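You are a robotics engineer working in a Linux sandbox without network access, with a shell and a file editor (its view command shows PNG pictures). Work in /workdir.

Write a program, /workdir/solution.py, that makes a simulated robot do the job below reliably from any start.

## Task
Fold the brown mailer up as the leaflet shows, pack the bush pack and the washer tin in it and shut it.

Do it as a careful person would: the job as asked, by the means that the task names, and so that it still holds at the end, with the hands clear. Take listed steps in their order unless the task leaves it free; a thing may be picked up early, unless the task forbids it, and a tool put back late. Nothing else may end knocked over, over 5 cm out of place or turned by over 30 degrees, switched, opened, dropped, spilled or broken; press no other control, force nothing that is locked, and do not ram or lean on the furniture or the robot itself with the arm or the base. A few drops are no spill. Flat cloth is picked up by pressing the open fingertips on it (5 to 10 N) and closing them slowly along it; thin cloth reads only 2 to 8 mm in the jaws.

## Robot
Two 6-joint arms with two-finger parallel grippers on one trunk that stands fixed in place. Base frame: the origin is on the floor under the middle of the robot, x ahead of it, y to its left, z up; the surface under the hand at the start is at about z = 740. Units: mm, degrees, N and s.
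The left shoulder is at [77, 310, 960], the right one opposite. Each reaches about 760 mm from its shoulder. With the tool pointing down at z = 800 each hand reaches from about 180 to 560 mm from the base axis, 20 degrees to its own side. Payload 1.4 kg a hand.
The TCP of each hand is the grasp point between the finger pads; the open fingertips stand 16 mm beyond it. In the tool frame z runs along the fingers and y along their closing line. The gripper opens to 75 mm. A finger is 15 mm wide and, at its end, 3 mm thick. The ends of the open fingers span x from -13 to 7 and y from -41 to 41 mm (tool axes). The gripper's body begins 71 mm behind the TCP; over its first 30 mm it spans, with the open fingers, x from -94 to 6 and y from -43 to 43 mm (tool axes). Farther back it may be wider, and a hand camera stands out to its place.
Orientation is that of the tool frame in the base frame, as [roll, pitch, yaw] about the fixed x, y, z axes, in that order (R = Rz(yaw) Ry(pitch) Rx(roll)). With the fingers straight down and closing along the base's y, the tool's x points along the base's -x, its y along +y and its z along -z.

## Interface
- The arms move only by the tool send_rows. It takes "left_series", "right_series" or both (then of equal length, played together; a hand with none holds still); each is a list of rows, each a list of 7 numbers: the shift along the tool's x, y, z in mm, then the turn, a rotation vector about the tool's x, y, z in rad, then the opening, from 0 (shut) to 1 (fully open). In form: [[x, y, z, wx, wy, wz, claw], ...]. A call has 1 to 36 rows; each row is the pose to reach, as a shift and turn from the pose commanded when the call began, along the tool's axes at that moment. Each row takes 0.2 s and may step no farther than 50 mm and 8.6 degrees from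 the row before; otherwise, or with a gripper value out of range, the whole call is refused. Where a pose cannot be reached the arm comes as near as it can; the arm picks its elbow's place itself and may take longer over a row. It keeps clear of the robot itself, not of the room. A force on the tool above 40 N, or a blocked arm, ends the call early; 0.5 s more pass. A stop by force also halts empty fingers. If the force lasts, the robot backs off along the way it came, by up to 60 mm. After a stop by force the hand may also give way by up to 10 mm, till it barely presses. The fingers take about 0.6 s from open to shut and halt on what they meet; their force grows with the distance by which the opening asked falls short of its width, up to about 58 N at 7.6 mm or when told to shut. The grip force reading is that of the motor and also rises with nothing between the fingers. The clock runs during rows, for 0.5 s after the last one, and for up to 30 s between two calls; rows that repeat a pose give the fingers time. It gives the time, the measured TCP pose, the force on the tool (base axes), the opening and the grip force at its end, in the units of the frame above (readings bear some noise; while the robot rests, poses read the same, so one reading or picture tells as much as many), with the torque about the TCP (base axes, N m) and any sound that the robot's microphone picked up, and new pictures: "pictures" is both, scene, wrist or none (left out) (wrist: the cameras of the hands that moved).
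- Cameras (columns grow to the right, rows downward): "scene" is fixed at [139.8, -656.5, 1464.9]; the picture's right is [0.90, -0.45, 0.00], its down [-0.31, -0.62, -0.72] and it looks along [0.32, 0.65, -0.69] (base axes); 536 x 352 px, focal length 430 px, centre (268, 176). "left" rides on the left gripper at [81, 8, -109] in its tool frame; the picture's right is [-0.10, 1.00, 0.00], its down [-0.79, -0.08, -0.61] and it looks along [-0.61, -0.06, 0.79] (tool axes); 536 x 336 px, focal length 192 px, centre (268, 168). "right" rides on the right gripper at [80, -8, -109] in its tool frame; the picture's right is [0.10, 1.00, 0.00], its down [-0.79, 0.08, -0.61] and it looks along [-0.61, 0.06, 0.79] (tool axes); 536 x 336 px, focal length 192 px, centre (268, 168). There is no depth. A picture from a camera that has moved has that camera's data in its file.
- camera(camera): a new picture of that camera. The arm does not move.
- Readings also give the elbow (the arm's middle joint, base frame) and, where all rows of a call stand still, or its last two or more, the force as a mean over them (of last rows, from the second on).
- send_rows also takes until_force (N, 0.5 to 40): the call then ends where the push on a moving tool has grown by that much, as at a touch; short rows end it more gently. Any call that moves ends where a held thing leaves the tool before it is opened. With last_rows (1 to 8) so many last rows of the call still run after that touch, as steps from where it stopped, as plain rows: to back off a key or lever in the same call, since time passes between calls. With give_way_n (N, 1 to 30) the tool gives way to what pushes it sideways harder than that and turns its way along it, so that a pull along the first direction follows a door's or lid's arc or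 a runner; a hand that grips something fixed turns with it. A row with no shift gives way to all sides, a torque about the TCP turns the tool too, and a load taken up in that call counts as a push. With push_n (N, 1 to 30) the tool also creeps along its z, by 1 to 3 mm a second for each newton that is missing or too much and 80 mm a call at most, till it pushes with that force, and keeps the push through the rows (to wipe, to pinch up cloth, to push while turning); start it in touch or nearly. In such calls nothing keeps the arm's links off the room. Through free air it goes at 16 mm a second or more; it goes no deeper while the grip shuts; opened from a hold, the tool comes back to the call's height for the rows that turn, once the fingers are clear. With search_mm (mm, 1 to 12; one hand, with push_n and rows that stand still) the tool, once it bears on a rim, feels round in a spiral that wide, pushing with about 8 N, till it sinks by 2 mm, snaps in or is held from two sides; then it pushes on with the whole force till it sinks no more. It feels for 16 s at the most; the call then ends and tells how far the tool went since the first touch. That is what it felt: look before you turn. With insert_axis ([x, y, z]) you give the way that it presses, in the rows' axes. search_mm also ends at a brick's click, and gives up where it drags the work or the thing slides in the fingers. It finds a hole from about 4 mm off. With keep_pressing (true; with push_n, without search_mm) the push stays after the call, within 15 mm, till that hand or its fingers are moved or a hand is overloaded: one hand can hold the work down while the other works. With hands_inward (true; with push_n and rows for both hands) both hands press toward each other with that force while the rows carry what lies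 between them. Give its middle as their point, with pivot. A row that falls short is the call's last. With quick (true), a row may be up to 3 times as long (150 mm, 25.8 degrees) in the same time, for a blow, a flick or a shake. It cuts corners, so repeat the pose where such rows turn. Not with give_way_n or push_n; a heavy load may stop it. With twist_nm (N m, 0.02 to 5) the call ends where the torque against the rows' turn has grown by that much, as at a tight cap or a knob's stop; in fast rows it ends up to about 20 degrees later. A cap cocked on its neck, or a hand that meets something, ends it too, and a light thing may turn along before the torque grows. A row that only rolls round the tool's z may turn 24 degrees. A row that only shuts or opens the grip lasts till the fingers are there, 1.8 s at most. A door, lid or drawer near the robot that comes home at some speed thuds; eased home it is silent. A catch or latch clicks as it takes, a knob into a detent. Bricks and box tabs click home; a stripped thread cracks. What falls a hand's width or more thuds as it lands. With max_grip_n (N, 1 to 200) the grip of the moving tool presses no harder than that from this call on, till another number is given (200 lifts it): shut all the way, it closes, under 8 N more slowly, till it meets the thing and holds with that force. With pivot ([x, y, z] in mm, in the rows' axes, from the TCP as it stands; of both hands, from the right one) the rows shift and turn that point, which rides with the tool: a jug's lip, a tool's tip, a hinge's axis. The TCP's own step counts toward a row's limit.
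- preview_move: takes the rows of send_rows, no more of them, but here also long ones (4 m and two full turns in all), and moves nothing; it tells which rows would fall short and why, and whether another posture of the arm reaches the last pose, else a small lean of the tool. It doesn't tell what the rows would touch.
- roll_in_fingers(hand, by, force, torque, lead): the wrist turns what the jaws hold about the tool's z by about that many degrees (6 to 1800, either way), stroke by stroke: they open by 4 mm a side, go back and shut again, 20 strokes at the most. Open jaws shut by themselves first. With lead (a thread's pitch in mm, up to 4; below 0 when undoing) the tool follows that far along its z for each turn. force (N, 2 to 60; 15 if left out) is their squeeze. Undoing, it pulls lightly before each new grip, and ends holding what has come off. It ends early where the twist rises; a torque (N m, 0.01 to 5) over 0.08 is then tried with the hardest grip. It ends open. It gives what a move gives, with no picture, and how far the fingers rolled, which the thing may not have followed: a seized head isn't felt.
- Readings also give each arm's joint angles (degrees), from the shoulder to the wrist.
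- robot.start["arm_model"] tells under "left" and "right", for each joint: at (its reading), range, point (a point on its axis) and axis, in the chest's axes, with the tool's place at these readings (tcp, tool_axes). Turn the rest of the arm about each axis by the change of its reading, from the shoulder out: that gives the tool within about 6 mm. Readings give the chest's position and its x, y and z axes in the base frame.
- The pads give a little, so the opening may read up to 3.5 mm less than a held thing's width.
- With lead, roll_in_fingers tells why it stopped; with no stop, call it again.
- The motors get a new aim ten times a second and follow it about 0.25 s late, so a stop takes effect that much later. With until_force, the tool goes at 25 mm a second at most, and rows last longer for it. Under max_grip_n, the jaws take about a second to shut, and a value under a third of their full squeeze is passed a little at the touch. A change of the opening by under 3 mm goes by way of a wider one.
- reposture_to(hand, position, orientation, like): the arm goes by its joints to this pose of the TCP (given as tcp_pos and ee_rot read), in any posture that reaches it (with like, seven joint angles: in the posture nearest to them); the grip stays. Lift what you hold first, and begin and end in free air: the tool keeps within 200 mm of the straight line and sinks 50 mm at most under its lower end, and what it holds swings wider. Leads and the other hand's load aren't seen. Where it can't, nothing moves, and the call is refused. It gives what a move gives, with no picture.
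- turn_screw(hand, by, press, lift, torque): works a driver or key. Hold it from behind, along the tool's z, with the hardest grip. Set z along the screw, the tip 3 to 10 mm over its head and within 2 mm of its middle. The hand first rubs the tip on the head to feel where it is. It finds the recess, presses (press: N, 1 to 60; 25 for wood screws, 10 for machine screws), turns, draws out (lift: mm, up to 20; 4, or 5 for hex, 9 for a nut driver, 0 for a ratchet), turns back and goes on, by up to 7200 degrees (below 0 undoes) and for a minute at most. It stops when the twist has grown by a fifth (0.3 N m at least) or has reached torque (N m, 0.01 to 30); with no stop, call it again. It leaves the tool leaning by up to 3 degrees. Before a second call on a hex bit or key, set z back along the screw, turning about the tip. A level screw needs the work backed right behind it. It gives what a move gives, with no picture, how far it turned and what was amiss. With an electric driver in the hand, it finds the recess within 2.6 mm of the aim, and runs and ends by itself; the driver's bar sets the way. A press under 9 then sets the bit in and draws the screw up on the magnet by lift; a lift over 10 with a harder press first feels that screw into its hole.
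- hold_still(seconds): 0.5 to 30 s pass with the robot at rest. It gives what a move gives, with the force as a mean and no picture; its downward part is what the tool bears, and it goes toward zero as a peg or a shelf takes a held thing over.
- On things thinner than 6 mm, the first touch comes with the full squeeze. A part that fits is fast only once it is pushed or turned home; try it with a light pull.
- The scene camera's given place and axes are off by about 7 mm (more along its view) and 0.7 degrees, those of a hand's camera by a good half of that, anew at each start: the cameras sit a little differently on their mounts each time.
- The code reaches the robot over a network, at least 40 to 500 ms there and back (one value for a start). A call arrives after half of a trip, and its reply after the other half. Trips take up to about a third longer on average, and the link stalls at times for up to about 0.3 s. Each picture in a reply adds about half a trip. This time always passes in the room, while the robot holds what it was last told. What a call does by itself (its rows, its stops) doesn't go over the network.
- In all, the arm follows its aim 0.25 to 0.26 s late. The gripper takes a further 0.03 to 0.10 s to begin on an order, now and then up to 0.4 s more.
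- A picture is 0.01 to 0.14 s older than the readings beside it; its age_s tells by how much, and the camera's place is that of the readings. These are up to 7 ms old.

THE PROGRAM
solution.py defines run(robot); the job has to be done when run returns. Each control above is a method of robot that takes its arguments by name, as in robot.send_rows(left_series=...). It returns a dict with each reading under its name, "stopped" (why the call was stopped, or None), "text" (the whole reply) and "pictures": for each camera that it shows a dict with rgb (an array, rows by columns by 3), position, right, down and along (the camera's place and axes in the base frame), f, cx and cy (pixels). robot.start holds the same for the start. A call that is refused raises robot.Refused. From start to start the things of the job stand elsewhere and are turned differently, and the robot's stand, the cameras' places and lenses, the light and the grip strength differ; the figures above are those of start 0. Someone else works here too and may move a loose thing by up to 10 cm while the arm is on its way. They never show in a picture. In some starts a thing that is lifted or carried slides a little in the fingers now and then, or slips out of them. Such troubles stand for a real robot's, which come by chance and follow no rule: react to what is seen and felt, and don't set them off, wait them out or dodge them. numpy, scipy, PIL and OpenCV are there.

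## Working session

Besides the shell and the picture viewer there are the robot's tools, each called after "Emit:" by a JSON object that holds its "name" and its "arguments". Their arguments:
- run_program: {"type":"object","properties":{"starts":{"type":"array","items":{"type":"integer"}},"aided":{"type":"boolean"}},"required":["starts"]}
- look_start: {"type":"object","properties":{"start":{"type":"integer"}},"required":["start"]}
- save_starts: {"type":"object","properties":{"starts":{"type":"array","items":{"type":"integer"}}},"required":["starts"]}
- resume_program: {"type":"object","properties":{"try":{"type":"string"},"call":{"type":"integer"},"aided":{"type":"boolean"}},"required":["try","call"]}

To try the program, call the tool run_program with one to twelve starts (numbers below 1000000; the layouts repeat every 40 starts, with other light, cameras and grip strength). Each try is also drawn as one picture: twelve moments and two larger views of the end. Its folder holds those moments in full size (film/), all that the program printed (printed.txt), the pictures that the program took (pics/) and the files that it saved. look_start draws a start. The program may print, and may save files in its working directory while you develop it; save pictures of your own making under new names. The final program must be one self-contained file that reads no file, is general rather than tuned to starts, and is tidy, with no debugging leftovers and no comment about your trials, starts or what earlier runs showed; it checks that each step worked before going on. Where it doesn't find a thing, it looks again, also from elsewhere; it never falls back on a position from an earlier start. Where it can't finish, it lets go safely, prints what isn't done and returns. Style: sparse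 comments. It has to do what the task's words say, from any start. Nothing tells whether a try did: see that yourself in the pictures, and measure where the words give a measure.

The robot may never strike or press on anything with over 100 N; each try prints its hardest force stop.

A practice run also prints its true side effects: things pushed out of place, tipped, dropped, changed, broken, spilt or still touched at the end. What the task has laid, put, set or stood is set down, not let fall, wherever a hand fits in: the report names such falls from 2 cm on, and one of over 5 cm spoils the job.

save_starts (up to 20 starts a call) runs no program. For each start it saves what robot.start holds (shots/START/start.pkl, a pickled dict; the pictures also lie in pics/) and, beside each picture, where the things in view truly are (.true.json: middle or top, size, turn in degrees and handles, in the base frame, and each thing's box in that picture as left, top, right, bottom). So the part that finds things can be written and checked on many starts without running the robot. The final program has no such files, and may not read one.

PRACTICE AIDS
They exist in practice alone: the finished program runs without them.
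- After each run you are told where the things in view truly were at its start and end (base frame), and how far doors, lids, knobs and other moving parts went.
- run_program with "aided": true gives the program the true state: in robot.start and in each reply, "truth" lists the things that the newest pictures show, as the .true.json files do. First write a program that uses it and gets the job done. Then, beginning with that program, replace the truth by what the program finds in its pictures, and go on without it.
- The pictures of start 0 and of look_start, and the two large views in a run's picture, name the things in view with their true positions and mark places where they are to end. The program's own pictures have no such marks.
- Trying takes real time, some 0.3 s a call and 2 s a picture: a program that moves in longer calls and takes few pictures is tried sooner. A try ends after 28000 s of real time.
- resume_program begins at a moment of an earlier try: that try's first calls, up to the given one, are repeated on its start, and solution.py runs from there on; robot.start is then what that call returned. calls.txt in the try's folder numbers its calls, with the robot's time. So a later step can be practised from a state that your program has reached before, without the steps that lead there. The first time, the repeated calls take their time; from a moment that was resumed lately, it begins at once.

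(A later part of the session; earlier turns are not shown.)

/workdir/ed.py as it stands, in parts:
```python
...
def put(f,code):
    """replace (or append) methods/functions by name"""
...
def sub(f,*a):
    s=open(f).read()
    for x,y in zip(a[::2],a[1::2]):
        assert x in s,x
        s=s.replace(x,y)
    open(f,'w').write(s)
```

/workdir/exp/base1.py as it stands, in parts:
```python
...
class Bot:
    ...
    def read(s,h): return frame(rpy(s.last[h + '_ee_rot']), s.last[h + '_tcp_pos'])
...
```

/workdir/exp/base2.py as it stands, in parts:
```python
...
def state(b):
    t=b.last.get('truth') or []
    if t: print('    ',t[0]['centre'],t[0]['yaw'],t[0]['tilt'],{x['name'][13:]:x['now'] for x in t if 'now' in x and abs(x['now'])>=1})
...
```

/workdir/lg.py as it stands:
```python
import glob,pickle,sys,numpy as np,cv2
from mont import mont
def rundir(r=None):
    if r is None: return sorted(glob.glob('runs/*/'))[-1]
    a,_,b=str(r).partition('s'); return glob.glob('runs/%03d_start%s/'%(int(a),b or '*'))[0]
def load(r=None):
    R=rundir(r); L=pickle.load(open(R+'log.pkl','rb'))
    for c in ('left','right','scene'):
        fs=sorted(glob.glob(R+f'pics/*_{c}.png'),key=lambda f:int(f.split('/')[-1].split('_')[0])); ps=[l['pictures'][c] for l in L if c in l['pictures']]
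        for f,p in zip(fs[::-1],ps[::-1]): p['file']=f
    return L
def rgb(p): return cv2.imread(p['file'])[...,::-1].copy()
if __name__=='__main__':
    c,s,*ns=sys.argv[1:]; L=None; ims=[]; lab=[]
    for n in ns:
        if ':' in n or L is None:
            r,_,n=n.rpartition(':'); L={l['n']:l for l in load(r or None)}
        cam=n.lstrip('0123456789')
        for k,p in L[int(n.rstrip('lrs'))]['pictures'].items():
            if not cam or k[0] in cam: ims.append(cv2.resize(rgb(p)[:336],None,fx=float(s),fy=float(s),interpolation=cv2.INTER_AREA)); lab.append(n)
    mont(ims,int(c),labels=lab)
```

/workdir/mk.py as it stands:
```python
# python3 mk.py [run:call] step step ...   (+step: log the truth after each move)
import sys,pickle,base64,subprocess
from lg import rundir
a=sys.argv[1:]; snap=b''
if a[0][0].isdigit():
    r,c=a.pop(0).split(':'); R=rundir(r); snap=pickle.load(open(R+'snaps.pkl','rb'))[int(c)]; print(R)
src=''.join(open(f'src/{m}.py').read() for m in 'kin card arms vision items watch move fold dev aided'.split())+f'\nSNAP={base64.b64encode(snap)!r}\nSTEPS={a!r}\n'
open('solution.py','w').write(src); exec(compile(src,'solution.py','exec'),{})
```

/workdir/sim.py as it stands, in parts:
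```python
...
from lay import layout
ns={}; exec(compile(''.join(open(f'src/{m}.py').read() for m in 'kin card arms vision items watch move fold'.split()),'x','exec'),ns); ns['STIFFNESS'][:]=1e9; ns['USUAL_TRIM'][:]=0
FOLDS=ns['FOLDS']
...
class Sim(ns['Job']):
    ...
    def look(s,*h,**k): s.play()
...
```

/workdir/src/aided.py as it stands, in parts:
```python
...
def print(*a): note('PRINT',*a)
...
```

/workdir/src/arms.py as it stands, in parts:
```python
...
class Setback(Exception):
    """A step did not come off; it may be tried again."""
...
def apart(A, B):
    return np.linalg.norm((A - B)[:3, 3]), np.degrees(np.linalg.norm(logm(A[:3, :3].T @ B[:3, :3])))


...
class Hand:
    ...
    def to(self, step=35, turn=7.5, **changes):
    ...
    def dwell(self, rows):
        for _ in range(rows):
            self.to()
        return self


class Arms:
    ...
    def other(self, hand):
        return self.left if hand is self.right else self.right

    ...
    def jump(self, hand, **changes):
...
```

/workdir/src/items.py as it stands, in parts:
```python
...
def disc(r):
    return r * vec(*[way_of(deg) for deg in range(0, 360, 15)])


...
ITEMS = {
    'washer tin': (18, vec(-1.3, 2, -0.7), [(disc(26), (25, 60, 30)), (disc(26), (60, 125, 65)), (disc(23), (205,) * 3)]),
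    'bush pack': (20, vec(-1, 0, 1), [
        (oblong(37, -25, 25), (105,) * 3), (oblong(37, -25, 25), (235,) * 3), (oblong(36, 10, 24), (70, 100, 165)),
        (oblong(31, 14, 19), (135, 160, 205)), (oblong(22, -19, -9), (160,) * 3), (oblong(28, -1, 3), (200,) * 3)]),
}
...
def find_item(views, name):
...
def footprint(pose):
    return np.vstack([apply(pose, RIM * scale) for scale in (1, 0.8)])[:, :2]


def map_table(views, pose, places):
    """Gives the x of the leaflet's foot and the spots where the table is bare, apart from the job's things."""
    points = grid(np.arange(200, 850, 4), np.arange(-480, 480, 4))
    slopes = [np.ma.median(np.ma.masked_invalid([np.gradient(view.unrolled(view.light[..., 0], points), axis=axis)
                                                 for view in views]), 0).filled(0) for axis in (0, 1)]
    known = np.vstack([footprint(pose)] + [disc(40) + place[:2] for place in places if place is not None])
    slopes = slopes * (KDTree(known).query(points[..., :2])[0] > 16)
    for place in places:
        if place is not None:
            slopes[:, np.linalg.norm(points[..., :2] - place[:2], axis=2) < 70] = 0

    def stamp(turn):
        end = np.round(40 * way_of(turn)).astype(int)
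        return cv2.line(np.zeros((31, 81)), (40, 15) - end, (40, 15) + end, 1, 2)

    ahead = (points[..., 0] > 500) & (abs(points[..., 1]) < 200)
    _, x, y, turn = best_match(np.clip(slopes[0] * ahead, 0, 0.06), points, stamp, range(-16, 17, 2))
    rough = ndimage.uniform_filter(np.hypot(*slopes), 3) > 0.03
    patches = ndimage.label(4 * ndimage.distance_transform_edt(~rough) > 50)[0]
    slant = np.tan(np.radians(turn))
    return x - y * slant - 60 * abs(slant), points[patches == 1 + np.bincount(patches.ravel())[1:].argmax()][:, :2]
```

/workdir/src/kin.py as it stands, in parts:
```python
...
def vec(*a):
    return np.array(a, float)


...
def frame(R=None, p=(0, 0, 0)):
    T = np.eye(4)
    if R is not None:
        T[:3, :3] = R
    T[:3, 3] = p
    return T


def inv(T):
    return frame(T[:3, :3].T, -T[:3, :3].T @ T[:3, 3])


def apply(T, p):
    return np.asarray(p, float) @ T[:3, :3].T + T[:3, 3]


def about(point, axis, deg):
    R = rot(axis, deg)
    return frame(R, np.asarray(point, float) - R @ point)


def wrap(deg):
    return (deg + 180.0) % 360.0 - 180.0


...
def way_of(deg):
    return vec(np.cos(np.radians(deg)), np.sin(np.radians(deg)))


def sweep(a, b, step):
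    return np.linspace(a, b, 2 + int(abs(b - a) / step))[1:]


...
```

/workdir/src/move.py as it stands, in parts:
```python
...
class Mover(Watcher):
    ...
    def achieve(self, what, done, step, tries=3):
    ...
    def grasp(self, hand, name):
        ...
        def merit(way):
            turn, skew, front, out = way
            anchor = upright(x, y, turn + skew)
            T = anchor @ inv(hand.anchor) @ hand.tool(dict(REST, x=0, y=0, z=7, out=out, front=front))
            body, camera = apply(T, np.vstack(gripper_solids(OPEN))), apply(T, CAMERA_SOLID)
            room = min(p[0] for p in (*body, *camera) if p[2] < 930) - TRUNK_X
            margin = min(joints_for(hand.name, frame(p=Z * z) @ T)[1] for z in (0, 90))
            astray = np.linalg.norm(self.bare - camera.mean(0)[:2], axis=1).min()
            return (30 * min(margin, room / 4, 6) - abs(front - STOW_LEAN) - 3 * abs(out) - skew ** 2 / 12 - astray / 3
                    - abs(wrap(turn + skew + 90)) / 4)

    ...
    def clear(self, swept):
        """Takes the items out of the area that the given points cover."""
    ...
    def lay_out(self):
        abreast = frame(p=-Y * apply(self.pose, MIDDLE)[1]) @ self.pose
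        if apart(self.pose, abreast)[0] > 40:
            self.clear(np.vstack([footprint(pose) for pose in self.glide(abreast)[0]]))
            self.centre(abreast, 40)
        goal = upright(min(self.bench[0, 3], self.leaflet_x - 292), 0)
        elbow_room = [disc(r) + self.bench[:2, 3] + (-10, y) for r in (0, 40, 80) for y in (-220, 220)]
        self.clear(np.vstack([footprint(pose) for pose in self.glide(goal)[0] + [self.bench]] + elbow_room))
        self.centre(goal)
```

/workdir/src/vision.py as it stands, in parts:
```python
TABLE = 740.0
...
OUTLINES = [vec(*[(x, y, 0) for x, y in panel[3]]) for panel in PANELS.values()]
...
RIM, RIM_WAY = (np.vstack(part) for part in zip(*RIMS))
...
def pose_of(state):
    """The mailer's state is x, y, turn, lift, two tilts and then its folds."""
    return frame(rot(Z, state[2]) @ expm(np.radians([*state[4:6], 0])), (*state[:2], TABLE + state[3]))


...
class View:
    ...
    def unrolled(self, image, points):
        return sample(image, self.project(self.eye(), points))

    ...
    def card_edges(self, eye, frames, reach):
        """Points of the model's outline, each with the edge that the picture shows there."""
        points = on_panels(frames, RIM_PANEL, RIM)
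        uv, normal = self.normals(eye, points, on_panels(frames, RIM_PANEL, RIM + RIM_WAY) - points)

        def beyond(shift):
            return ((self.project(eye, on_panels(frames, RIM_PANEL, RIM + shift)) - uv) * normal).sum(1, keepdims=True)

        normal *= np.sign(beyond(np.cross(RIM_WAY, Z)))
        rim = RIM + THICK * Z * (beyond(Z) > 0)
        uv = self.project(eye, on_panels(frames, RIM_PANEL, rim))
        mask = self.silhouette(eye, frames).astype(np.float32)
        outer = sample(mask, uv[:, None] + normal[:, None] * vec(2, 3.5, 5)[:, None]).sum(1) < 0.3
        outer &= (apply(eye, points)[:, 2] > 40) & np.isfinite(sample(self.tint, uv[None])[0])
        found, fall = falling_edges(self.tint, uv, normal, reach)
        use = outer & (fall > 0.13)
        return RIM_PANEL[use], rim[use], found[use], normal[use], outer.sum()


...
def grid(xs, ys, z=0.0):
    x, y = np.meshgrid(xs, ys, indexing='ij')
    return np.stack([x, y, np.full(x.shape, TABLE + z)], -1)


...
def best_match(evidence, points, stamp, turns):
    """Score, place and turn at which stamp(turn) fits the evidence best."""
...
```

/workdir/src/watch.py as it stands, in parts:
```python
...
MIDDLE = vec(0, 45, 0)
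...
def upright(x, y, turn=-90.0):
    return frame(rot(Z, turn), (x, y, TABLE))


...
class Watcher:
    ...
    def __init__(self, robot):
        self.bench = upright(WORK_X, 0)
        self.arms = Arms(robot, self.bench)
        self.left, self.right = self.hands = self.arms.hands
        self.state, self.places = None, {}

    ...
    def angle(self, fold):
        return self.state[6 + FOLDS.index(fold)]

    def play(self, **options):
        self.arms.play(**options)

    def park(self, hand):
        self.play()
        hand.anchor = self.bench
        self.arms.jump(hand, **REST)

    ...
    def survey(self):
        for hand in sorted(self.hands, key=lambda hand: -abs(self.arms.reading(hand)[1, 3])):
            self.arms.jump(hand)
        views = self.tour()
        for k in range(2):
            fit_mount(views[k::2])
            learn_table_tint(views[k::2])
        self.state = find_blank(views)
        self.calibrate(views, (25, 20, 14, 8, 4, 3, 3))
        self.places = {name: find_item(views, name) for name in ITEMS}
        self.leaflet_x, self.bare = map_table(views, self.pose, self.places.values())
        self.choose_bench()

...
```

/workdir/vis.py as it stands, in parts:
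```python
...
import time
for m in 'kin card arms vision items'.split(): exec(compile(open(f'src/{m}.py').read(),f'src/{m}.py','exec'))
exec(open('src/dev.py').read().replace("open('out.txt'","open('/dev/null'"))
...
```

```bash
cd /workdir && cat > src/push.py <<'EOF'


# Where a fingertip may push the right half of the flat blank: x, y and the way in.
PUSH_POINTS = ((0, -109, 90), (30, -118, 90), (60, -118, 90), (90, -117, 90), (134, -78, 180), (134, -55, 135),
               (165, -51, 90), (198, -49, 90), (224, -26, 180), (223, 0, 180), (224, 26, 180), (198, 49, 270),
               (165, 51, 270), (134, 55, 225), (134, 78, 180), (118, 147, 145), (108, 206, 251), (77, 217, 215),
               (72, 245, 180), (0, 282, 270), (34, 282, 270))
CENTROID, GYRATION, RUN_UP = 52j, 128.0, 22.0
HULL = cv2.approxPolyDP(cv2.convexHull(RIM[:, :2].astype(np.float32)), 3, True)[:, 0] @ (1, 1j)


def blank_strokes():
    """Each push's fingertip place and way, and the blank's turn and shift along it, as complex numbers."""
    half = [(x + 1j * y, np.exp(1j * np.radians(deg + skew))) for x, y, deg in PUSH_POINTS for skew in (-11, 0, 11)]
    point, way = np.transpose(half + [(-p.conjugate(), -w.conjugate()) for p, w in half])[..., None]
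    bend = ((point - CENTROID).conj() * way).imag / GYRATION ** 2 + 1e-7
    pivot = CENTROID + 1j * way / bend
    turn = np.exp(1j * np.sign(bend) * vec(0, 8, 15, 23, 32, 44, 58, 75, 95, 120, 150, 185, 220) / abs(point - pivot))
    return point - 6 * way, way, turn, pivot * (1 - turn)


class Table:
    """Where there is room on the table."""

    def __init__(self, views, pose, places):
        points = grid(np.arange(200, 850, 4), np.arange(-640, 480, 4))
        slopes = [np.ma.median(np.ma.masked_invalid([np.gradient(view.unrolled(view.light[..., 0], points), axis=axis)
                                                     for view in views]), 0).filled(0) for axis in (0, 1)]
        things = [disc(r) + place[:2] for place in places if place is not None for r in (0, 20, 40, 58)]
        slopes = slopes * (KDTree(np.vstack([footprint(pose)] + things)).query(points[..., :2])[0] > 16)
        rough = ndimage.uniform_filter(np.hypot(*slopes), 3) > 0.03
        patches = ndimage.label(4 * ndimage.distance_transform_edt(~rough) > 50)[0]
        self.bare = points[patches == 1 + np.bincount(patches.ravel())[1:].argmax()][:, :2]

        def stamp(turn):
            end = np.round(40 * way_of(turn)).astype(int)
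            return cv2.line(np.zeros((83, 83)), 41 - end, 41 + end, 1, 2)

        def line(slope, turns):
            return best_match(np.clip(slope, 0, 0.06), points, stamp, turns)

        xs, ys = points[..., 0], points[..., 1]
        _, x, y, turn = line(slopes[0] * (xs > 500) * (abs(ys) < 200), range(-16, 17, 2))
        self.far = x - (y + 60 * np.sign(turn)) * np.tan(np.radians(turn))
        score, x, _, _ = line(abs(slopes[0]) * (xs < self.far - 400) * (abs(ys) < 330), (-2, 0, 2))
        self.near = x if score > 0.015 else self.far - 420
        score, _, y, _ = line(abs(slopes[1]) * (ys < -320) * (xs > self.near), (88, 90, 92))
        self.right = y if score > 0.012 else -340
        self.bare = self.bare[(self.bare[:, 0] > self.near + 50) & (self.bare[:, 1] > self.right + 50)]
        self.left = np.min(ys[rough & (ys > 320) & (xs > self.near + 30) & (xs < self.far - 90)], initial=480)


def beyond(value, low, high):
    return np.maximum(0, np.maximum(low - value, value - high))


def plan_push(state, goal_x, table, items):
    """Looks a few pushes ahead; gives the fingertip's path for the first one."""
    tip, way, stroke_turn, stroke_shift = blank_strokes()
    tips = np.hstack([tip - RUN_UP * way, (stroke_turn * tip + stroke_shift)[:, 1:]])
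    card = np.ones((400, 400), np.uint8)
    for outline in OUTLINES:
        cv2.fillPoly(card, [(outline[:, :2] / 2 + 200).astype(np.int32)], 0)
    from_card = 2 * ndimage.distance_transform_edt(card)

    def crowding(turn, shift):
        hull, centroid = turn[..., None] * HULL + shift[..., None], turn * CENTROID + shift
        cost = beyond(hull.real, 70, table.far - 6).max(-1) + beyond(hull.imag, -900, table.left - 35).max(-1)
        cost += beyond(centroid.real, table.near + 60, 900) + beyond(centroid.imag, table.right + 70, 900)
        for item in items:
            cell = (item - shift) / turn / 2
            cost += beyond(from_card[tuple(np.clip([cell.imag, cell.real], -200, 199).astype(int) + 200)], 42, 900)
        return cost

    def feasible(path):
        fine = beyond(path.real, max(238, table.near + 18), table.far - 40) == 0
        fine &= beyond(path.imag, table.right + 18, table.left - 70) == 0
        for item in items:
            fine &= abs(path - item) > 62
        return np.any([np.logical_and.accumulate(fine & (abs(path - 60 - side * 300j) < 575), -1) for side in (1, -1)], 0)

    turn, shift = np.exp([1j * np.radians(state[2])]), np.array([complex(*state[:2])])
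    paths = turn * tips + shift
    spent, first, plans = np.zeros(1), None, []
    for _ in range(5):
        turn, shift = turn[:, None, None], shift[:, None, None]
        fine = feasible(turn * tips + shift)
        turn, shift = turn * stroke_turn, turn * stroke_shift + shift
        cramped = np.maximum.accumulate(crowding(turn, shift), -1)
        spent = spent[:, None, None] + 5 + 2 * (cramped - cramped[..., :1]) + 1e4 * ~fine + abs(tips - tip) / 50
        cost = spent + abs(shift + turn * CENTROID - goal_x - abs(CENTROID)) + 200 * abs(np.angle(turn * 1j))
        cost[..., 0] = np.inf
        order = np.argsort(cost, None)[:6000]
        cells = np.c_[shift.real.flat[order], shift.imag.flat[order], 200 * np.angle(turn.flat[order])] // 14
        keep = order[np.sort(np.unique(cells, axis=0, return_index=True)[1])[:150]]
        first = keep if first is None else first[keep // tips.size]
        turn, shift, spent = turn.flat[keep], shift.flat[keep], spent.flat[keep]
        plans.append((cost.min(), first[0]))
    cost, (stroke, end) = min(plans)[0], divmod(min(plans)[1], tips.shape[1])
    if cost > 1e4:
        raise Setback('no edge of the blank is within reach')
    return np.c_[paths[stroke].real, paths[stroke].imag][:end + 1]
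EOF
python3 - <<'EOF'
from ed import *
import re
def drop(f,*names):
    s=open(f).read()
    for n in names: s=re.sub(rf'^( *)def {n}\([^\n]*\n(?:(?:\1 +[^\n]*)?\n)*','',s,flags=re.M)
    open(f,'w').write(s.rstrip()+'\n')
open('ed.py','a').write('''def drop(f,*names):
    s=open(f).read()
    for n in names: s=re.sub(rf'^( *)def {n}\\([^\\n]*\\n(?:(?:\\1 +[^\\n]*)?\\n)*','',s,flags=re.M)
    open(f,'w').write(s.rstrip()+'\\n')
''')
drop('src/items.py','map_table'); drop('src/move.py','glide','slide','centre','lay_out')
sub('src/vision.py','def beyond(','def outward(','np.sign(beyond(','np.sign(outward(','(beyond(Z)','(outward(Z)')
sub('src/watch.py',"self.leaflet_x, self.bare = map_table(","self.table = Table(","self.leaflet_x","self.table.far","self.state, self.places = None, {}","self.state, self.table, self.places = None, None, {}")
sub('src/move.py',"self.bare","self.table.bare")
put('src/move.py','''
    def push_blank(self, goal_x):
        path = plan_push(self.state, goal_x, self.table, [complex(*p[:2]) for p in self.places.values() if p is not None])
        hand = min(self.hands, key=lambda hand: np.linalg.norm(path - (60, -300 * hand.s), axis=1).max())

        def over(point):
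            x, y, _ = apply(inv(self.bench), (*point, TABLE))
            front = np.interp(np.linalg.norm(point - (60, -300 * hand.s)), (490, 575), (7, 36))
            return dict(x=x * hand.s, y=y, out=13, front=front, spin=60, gap=0)

        before = self.pose
        self.arms.jump(hand, z=80, **over(path[0]))
        self.look(hand.to(z=60), self.arms.other(hand))
        if max(apart(before, self.pose)) < 15:
            hand.to(z=14).to(z=4)
            self.play()
            hand.dwell(8)
            self.play(push_n=4)
            for point in path[1:]:
                hand.to(step=13, **over(point))
            hand.dwell(1)
            self.play(push_n=3)
        self.park(hand.to(step=6, z=hand.at['z'] + 16).to(z=90))
        self.look(*self.hands)

    def lay_out(self):
        goal = upright(min(self.bench[0, 3], self.table.far - 296), 0)
        middle, turn = apply(goal, MIDDLE), wrap(self.state[2] + 90)
        poses = [frame(p=k * (middle - apply(self.pose, MIDDLE))) @ self.pose for k in np.linspace(0, 1, 20)]
        poses += [about(middle, Z, deg) @ goal for deg in sweep(turn, 0, 6)] + [self.bench]
        elbow_room = [disc(r) + self.bench[:2, 3] + (-10, y) for r in (0, 40, 80) for y in (-220, 220)]
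        self.clear(np.vstack([footprint(pose) for pose in poses] + elbow_room))
        self.achieve('bring the blank in front of the robot', lambda: np.less(apart(self.pose, goal), (14, 4)).all(),
                     lambda _: self.push_blank(goal[0, 3]), 20)
''')
for f in ('mk.py','sim.py'): sub(f,'items watch','items push watch')
sub('vis.py',"vision items'","vision items push'")
EOF
cat > t.py <<'EOF'
from vis import *
import warnings; warnings.simplefilter('ignore')
m=np.zeros((600,600),np.uint8)
for o in OUTLINES: cv2.fillPoly(m,[(o[:,:2]+300).astype('i4')],1)
y,x=np.nonzero(m); z=x+1j*y-300-300j; print(z.mean(),abs(z-z.mean()).mean(),len(HULL))
rng=np.random.default_rng(0)
def simulate(st,path,rho,c):
    T=np.exp(1j*np.radians(st[2])); S=complex(*st[:2]); P=path@(1,1j); tip,way,_,_=blank_strokes(); i=abs((P[0]-S)/T-(tip-RUN_UP*way)).argmin(); p=tip[i,0]; P[0]=T*p+S
    for a,b in zip(P,P[1:]):
        for k in range(5):
            v=(b-a)/5/T; r=p-c; w=(r.conjugate()*v).imag/(rho**2+abs(r)**2); vc=v-1j*w*r; C=S+T*c+T*vc; T*=np.exp(1j*w); S=C-T*c
    return np.r_[S.real+rng.normal()*3,S.imag+rng.normal()*3,np.degrees(np.angle(T))+rng.normal(),st[3:]]
for s in (2,6,9,15,23,28,1,34):
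    L=load(f'42s{s}'); a,vs,st,share=survey(L[3:]); tb=Table(vs,pose_of(st),[find_item(vs,n) for n in ITEMS]); gx=min(382,tb.far-296); print(s,int(tb.near),int(tb.far),tb.right,tb.left,end=': '); t=time.time()
    for k in range(12):
        e=wrap(st[2]+90); print('(%d %d %d)'%(st[0]-gx,st[1],e),end=' ')
        if np.hypot(st[0]-gx,st[1])<14 and abs(e)<4: break
        st=simulate(st,plan_push(st,gx,tb,[512+287j]),128*rng.uniform(.85,1.15),52j+complex(*rng.normal(size=2)*7))
    print(round((time.time()-t)/max(k,1),1))
EOF
python3 t.py
```

```text
(-0.3520224729026616+54.49495154722048j) 132.884446691896 16
2 232 649 -428.0 480.0: (5 77 6) (-16 96 -2) (-5 0 0) 0.3
6 181 601 -340 328.0: (41 -164 81) (41 -21 54) (-3 15 37) (1 -10 2) 0.3
9 268 760 -508.0 476.0: (53 -110 80) (75 -118 52) (6 -24 9) (0 3 2) 0.4
15 260 772 -340 348.0: (18 -156 -28) (-12 -160 -7) (-27 -129 -21) (-15 -128 -11) (-11 0 2) 0.3
23 260 750 -456.0 480.0: (80 44 -57) (3 -28 -18) (27 16 -16) (-1 0 0) 0.3
28 260 704 -340 336.0: (118 -270 -123) (80 -286 -95) (19 -280 -76) (-8 -258 -53) (-42 -242 -33) (-107 -237 -2) (-117 -239 0) (-119 -250 -1) (-121 -248 1) (-117 -248 0) (-121 -248 -2) (-126 -251 0) 0.3
1 130 550 -636.0 348.0: (23 -108 -43) (-14 7 -18) (-13 -6 -15) (-13 1 -9) (0 1 0) 0.3
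34 312 792 -636.0 324.0: (116 -77 -34) (88 -209 6) (61 -75 16) (50 -50 17) (-4 -5 1) 0.3
```

```bash
cd /workdir && ls && wc -l src/*.py && cat mk.py && cat o.sh && cat ed.py
```

```text
b.sh
cal.py
cal2.py
cal3.py
chk.py
des.py
dry.py
dry.txt
ed.py
exp
fing.py
geo.py
gl.py
gl2.py
it.py
last.sh
lay.py
lg.py
log.pkl
mk.py
mont.py
o.sh
out.txt
pics
runs
sh.sh
shots
sim.py
snaps.pkl
solution.py
src
src_aided_ok
start0
t.py
v
vis.py
   48 src/aided.py
  175 src/arms.py
   45 src/card.py
   43 src/dev.py
  247 src/fold.py
   62 src/items.py
  111 src/kin.py
  151 src/move.py
  102 src/push.py
  255 src/vision.py
  106 src/watch.py
 1345 total
# python3 mk.py [run:call] step step ...   (+step: log the truth after each move)
import sys,pickle,base64,subprocess
from lg import rundir
a=sys.argv[1:]; snap=b''
if a[0][0].isdigit():
    r,c=a.pop(0).split(':'); R=rundir(r); snap=pickle.load(open(R+'snaps.pkl','rb'))[int(c)]; print(R)
src=''.join(open(f'src/{m}.py').read() for m in 'kin card arms vision items push watch move fold dev aided'.split())+f'\nSNAP={base64.b64encode(snap)!r}\nSTEPS={a!r}\n'
open('solution.py','w').write(src); exec(compile(src,'solution.py','exec'),{})
# sh o.sh [grep -v pattern] [lines] [run]
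n=${3:-$(ls runs | tail -1 | cut -d_ -f1)}
for d in runs/${n}*/; do echo "#### $d"; cut -c1-190 ${d}out.txt | grep -v -E "${1:-^$}" | head -${2:-40}; done
import re
def put(f,code):
    """replace (or append) methods/functions by name"""
    s=open(f).read()
    ind=re.match(r'\n*( *)',code).group(1)
    for m in re.finditer(rf'^{ind}def (\w+)\(.*?(?=^{ind}def |\Z)',code,re.S|re.M):
        new=m.group(0).rstrip()+'\n'
        o=re.search(rf'^{ind}def {m.group(1)}\([^\n]*\n(?:(?:{ind} +[^\n]*)?\n)*',s,re.M)
        if o: s=s[:o.start()]+new+s[o.start()+len(o.group(0).rstrip())+1:]
        else: s=s.rstrip()+'\n\n'+('' if ind else '\n')+new
    open(f,'w').write(s)
def sub(f,*a):
    s=open(f).read()
    for x,y in zip(a[::2],a[1::2]):
        assert x in s,x
        s=s.replace(x,y)
    open(f,'w').write(s)
def drop(f,*names):
    s=open(f).read()
    for n in names: s=re.sub(rf'^( *)def {n}\([^\n]*\n(?:(?:\1 +[^\n]*)?\n)*','',s,flags=re.M)
    open(f,'w').write(s.rstrip()+'\n')
```

```bash
cd /workdir && cat src/kin.py src/card.py
```

```text
import re
from itertools import product

import cv2
import numpy as np
from scipy import ndimage
from scipy.spatial import KDTree
from scipy.spatial.transform import Rotation

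X, Y, Z = np.eye(3)
DOWN = np.diag([-1.0, 1.0, -1.0])
HANDS = ('left', 'right')
SIDE = {'left': 1.0, 'right': -1.0}


def vec(*a):
    return np.array(a, float)


def unit(v):
    return np.asarray(v, float) / np.linalg.norm(v)


def expm(w):
    return cv2.Rodrigues(np.asarray(w, float))[0]


def logm(R):
    return Rotation.from_matrix(R).as_rotvec()


def rot(axis, deg):
    return expm(unit(axis) * np.radians(deg))


def frame(R=None, p=(0, 0, 0)):
    T = np.eye(4)
    if R is not None:
        T[:3, :3] = R
    T[:3, 3] = p
    return T


def inv(T):
    return frame(T[:3, :3].T, -T[:3, :3].T @ T[:3, 3])


def apply(T, p):
    return np.asarray(p, float) @ T[:3, :3].T + T[:3, 3]


def about(point, axis, deg):
    R = rot(axis, deg)
    return frame(R, np.asarray(point, float) - R @ point)


def wrap(deg):
    return (deg + 180.0) % 360.0 - 180.0


def arc(r, deg, aside=0.0):
    """A point r along a panel raised by deg, and aside off its underside: (way out, height)."""
    s, c = np.sin(np.radians(deg)), np.cos(np.radians(deg))
    return r * c + aside * s, THICK / 2 + r * s - aside * c


def way_of(deg):
    return vec(np.cos(np.radians(deg)), np.sin(np.radians(deg)))


def sweep(a, b, step):
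    return np.linspace(a, b, 2 + int(abs(b - a) / step))[1:]


JOINT_LO = vec(-148, -88, 2, -88, 2, -118)
JOINT_HI = vec(173, 118, 175, 88, 178, 118)
JOINT_ZERO = vec(0, 0, 90, 90, 90, 0)
JOINT_AT = vec((60, 0, 960), (80, 0, 960), (80, 0, 1224), (325, 0, 1284), (325, 0, 1210), (325, 0, 1210))
TCP_AT = vec(281, 0, 1043.7)


def chain(hand, q):
    """Tool frame, joint axes and joint points for the joint angles q."""
    s = SIDE[hand]
    T, axes, points = frame(p=(0, 300 * s, 0)), [], []
    for p, a, d in zip(JOINT_AT, (-s * Z, Y, Y, Y, s * X, s * Z), q - JOINT_ZERO):
        axes.append(T[:3, :3] @ a)
        points.append(apply(T, p))
        T = T @ about(p, a, d)
    return T @ frame(DOWN, TCP_AT), np.array(axes), np.array(points)


def joints_for(hand, T):
    """Joint angles for the tool frame T, and the least margin to a limit (degrees)."""
    s = SIDE[hand]
    x, z = T[:3, 0], T[:3, 2]
    w = T[:3, 3] - 166.3 * z - 44 * x - vec(60, 300 * s, 960)
    yaw = np.arctan2(w[1], w[0])
    out, across = vec(np.cos(yaw), np.sin(yaw), 0), vec(-np.sin(yaw), np.cos(yaw), 0)
    pitch = np.arctan2(-z @ out, -z[2])
    side = np.arcsin(np.clip(z @ across, -1, 1))
    r, h = w @ out - 20 + 74 * np.sin(pitch), w[2] + 74 * np.cos(pitch)
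    d, fore = np.hypot(r, h), np.hypot(245, 60)
    over = max(0.0, d - 264 - fore + 0.01)
    d -= over
    q2 = np.arctan2(r, h) - np.arccos(np.clip((264 ** 2 + d * d - fore ** 2) / (2 * 264 * d), -1, 1))
    q3 = np.arccos(np.clip((d * d - 264 ** 2 - fore ** 2) / (2 * 264 * fore), -1, 1)) + np.arctan2(60, 245)
    x0 = expm(across * pitch) @ -out
    roll = np.arctan2(np.cross(x0, x) @ z, x0 @ x)
    q = np.degrees([-s * yaw, q2, q3, pitch + np.pi - q2 - q3, np.pi / 2 + s * side, -s * roll])
    return q, min((q - JOINT_LO).min(), (JOINT_HI - q).min(), (q[2] - 24) / 2) - over


THICK = 2.8


def both_halves(*half):
    return list(half) + [(-x, y) for x, y in half[::-1] if x]


def die_cut():
    """Name: (parent, hinge point, way out from the hinge, outline), all in the flat blank."""
    ear = [(84.8, 57.2), (130, 57.2), (134, 61), (134, 101), (109.2, 115.1), (84.8, 116.6)]
    panels = {
        'base': (None, (0, 0), Y, both_halves((88.2, -54), (88.2, 54))),
        'front wall': ('base', (0, -54), -Y, both_halves(
            (0, -107.6), (6, -109.3), (9.6, -113.4), (10.8, -118.5), (84.8, -118.5), (84.8, -54))),
        'back wall': ('base', (0, 54), Y, both_halves((84.8, 54), (84.8, 118.8), (76.7, 118.8))),
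        'lid': ('back wall', (0, 118.8), Y, both_halves((76.7, 118.8), (76.7, 223.5))),
        'tuck flap': ('lid', (0, 223.5), Y, both_halves(
            (72, 223.5), (71.7, 267), (68, 275), (63, 279.5), (56, 281.8))),
    }
    for side, s in (('right ', 1), ('left ', -1)):
        for name, parent, outline in (
                ('front ear', 'front wall', [(x, -y) for x, y in ear[::-1]]),
                ('back ear', 'back wall', ear),
                ('outer wall', 'base', [(88.2, -55.4), (153.2, -55.4), (153.2, 55.4), (88.2, 55.4)]),
                ('wall top', side + 'outer wall', [(153.2, -52), (160.1, -52), (160.1, 52), (153.2, 52)]),
                ('inner wall', side + 'wall top', [
                    (160.1, -51.4), (222.6, -48.3), (222.6, -39), (225.8, -37), (225.8, -19), (222.6, -17),
                    (222.6, 17), (225.8, 19), (225.8, 37), (222.6, 39), (222.6, 48.3), (160.1, 51.4)]),
                ('lid wing', 'lid', [(76.7, 122), (82, 122.5), (96.5, 127.8), (111.5, 139.2), (125.2, 155.5),
                                     (132.3, 166.3), (132.3, 197.2), (76.7, 216.6)])):
            panels[side + name] = (parent, (s * outline[0][0], 0), s * X, [(s * x, y) for x, y in outline][::s])
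    return panels


PANELS = die_cut()


def panel_frames(pose, angles):
    frames = {}
    for name, (parent, hinge, way, _) in PANELS.items():
        frames[name] = pose if parent is None else frames[parent] @ about(
            (*hinge, THICK / 2), (way[1], -way[0], 0), angles.get(name, 0))
    return frames
```

```bash
cd /workdir && cat src/arms.py
```

```text
STIFFNESS = vec(250, 250, 200, 14, 14, 12)
OPEN = 75.0
FACING = np.array([[0.0, -1, 0], [-1, 0, 0], [0, 0, -1]])
# A hand's trim: per joint an offset, a gain and a bow; the shoulder's tilt and shift; the camera's shift and bloom.
TRIM_SPREAD = np.r_[2, 2, 2, 2, 2, 4, [0.7] * 6, [0.2] * 6, 0.3, 0.5, 3, 3, 1.5, 1, 1, 1, 0.3]
USUAL_TRIM = np.r_[[0] * 6, -0.25, -0.2, -0.7, -0.25, -0.8, -0.15, [0] * 6, 0, -0.4, 3.5, 0, -0.5, 1.6, 0, -0.2, -0.15]
REST = dict(x=300, y=-40, z=220, out=15, front=0, spin=0, tilt=0, gap=OPEN, off=0, fx=0, fy=0, press=0, bear=1)


class Setback(Exception):
    """A step did not come off; it may be tried again."""


def attitude(out, front, spin, tilt=0):
    return rot(X, tilt) @ rot(Y, out) @ rot(X, front) @ rot(Z, spin) @ FACING


def joint_errors(trim, q):
    swing = np.radians(q - (15, 20, 100, 50, 80, 0))
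    return trim[:6] + trim[6:12] * swing + trim[12:18] * swing ** 2


def apart(A, B):
    return np.linalg.norm((A - B)[:3, 3]), np.degrees(np.linalg.norm(logm(A[:3, :3].T @ B[:3, :3])))


def between(A, B, share):
    D = inv(A) @ B
    return A @ frame(expm(logm(D[:3, :3]) * share), D[:3, 3] * share)


def within_limits(starts, goals):
    rows = []
    for goal in goals:
        n = 1 + int(max(np.max(np.divide(apart(A, B), (48, 8.3))) for A, (B, _) in zip(starts, goal)))
        rows += [[(between(A, B, k / n), waypoint) for A, (B, waypoint) in zip(starts, goal)] for k in range(1, n + 1)]
        starts = [B for B, _ in goal]
    return rows


class Hand:
    """Waypoints are written for the right hand and mirrored for the left one.

    x, y, z: the fingertips in the anchor frame (x outward, y toward the lid); off: that point's offset along
    the closing line; out, front, spin: lean and roll; fx, fy, press: the force that the soft joints are to give.
    """

    def __init__(self, name, anchor):
        self.name, self.s = name, -SIDE[name]
        self.anchor, self.at = anchor, dict(REST)
        self.trim, self.mount, self.table_tint = USUAL_TRIM, None, 0.0
        self.sent, self.rows = None, []

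    def tool(self, p):
        R = attitude(p['out'], p['front'], p['spin'], p['tilt'])
        T = frame(R, vec(p['x'], p['y'], p['z']) - R @ (0, p['off'], 16))
        return self.anchor @ np.diag([self.s, 1, 1, 1]) @ T @ np.diag([1, self.s, 1, 1])

    def shoulder_error(self, trim):
        R, shoulder = expm(np.radians([*trim[18:20], 0])), vec(60, -300 * self.s, 960)
        return frame(R, shoulder - R @ shoulder + trim[20:23])

    def true_tool(self, q, trim):
        return self.shoulder_error(trim) @ chain(self.name, q + joint_errors(trim, q))[0]

    def order(self, p):
        T = inv(self.shoulder_error(self.trim)) @ self.tool(p)
        q = joints_for(self.name, T)[0]
        _, axes, points = chain(self.name, q)
        force = self.anchor[:3, :3] @ (self.s * p['fx'], p['fy'], -p['press'])
        torque = np.cross(axes, apply(T, (0, self.s * p['off'] * p['bear'], 16)) - points) @ force / 1000
        q = q - joint_errors(self.trim, q) + np.degrees(torque / STIFFNESS)
        return chain(self.name, np.clip(q, JOINT_LO + 0.5, JOINT_HI - 0.5))[0]

    def to(self, step=35, turn=7.5, **changes):
        a, b = self.at, dict(self.at, **changes)
        shift, angle = apart(self.tool(a), self.tool(b))
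        n = 1 + int(max(shift / step, angle / turn, abs(a['press'] - b['press']) / 9))
        for k in range(1, n + 1):
            p = {key: a[key] + (b[key] - a[key]) * k / n for key in b}
            self.rows.append((self.order(p), (self.anchor, p)))
        self.at = b
        return self

    def carry(self, anchor):
        start, (shift, angle) = self.anchor, apart(self.anchor, anchor)
        for k in sweep(0, 1, 1 / max(shift / 30, angle / 7, 1)):
            self.anchor = between(start, anchor, k)
            self.to()
        return self

    def back_off(self, distance):
        p = self.at
        way = attitude(p['out'], p['front'], p['spin'], p['tilt'])[:, 2]
        return self.to(**{key: p[key] - distance * along for key, along in zip('xyz', way)})

    def dwell(self, rows):
        for _ in range(rows):
            self.to()
        return self


class Arms:
    def __init__(self, robot, anchor):
        self.robot, self.reply = robot, robot.start
        self.left, self.right = self.hands = [Hand(name, anchor) for name in HANDS]
        self.heard = ''

    def other(self, hand):
        return self.left if hand is self.right else self.right

    def reading(self, hand):
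        R = Rotation.from_euler('xyz', self.reply[hand.name + '_ee_rot'], degrees=True).as_matrix()
        return frame(R, self.reply[hand.name + '_tcp_pos'])

    def joints(self, hand):
        return joints_for(hand.name, self.reading(hand))[0]

    def opening(self, hand):
        return self.reply[hand.name + '_opening']

    def tip(self, hand):
        """Where the waypoint's point has got to, in the waypoint's terms."""
        T = inv(hand.anchor) @ hand.true_tool(self.joints(hand), hand.trim)
        return apply(T, (0, hand.s * hand.at['off'], 16)) * (hand.s, 1, 1)

    def jump(self, hand, **changes):
        hand.at = dict(hand.at, **changes)
        T = hand.order(hand.at)
        self.reply = self.robot.reposture_to(
            hand=hand.name, position=T[:3, 3].tolist(),
            orientation=Rotation.from_matrix(T[:3, :3]).as_euler('xyz', degrees=True).tolist(),
            like=np.insert(joints_for(hand.name, T)[0], 2, 0).tolist())
        hand.sent = T

    def play(self, carrying=False, **options):
        """Sends the queued waypoints of both hands together."""
        busy = [hand for hand in self.hands if hand.rows]
        if not busy:
            return
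        length = max(len(hand.rows) for hand in busy)
        goals = [[hand.rows[min(i, len(hand.rows) - 1)] for hand in busy] for i in range(length)]
        for hand in busy:
            hand.rows = []
        for _ in range(20):
            goals = within_limits([hand.sent for hand in busy], goals)
            part, series = goals[:36], {}
            for k, hand in enumerate(busy):
                steps = [(inv(hand.sent) @ T, p['gap']) for T, (_, p) in (row[k] for row in part)]
                series[hand.name + '_series'] = [
                    np.r_[D[:3, 3], logm(D[:3, :3]), np.clip(gap / OPEN, 0, 1)].tolist() for D, gap in steps]
            self.reply = self.robot.send_rows(**series, **options)
            self.heard += self.reply['text']
            stop = self.reply['stopped']
            for k, hand in enumerate(busy):
                hand.sent = self.reading(hand) if stop else part[-1][k][0]
            row = re.search(r'row (\d+)', stop or '')
            done = int(row.group(1)) - 1 if row else len(part)
            # A fold that gives way between the jaws reads like a lost grip.
            if stop and (carrying or 'left the tool' not in stop):
                for hand, (_, waypoint) in zip(busy, part[max(0, done - 1)]):
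                    hand.anchor, hand.at = waypoint
                raise Setback(stop)
            goals = goals[done:]
            if not goals:
                return
        raise Setback('the move was stopped again and again')

    def wait(self, seconds):
        self.reply = self.robot.hold_still(seconds=seconds)

    def picture(self, hand):
        return self.robot.camera(camera=hand.name)['pictures'][hand.name]
```

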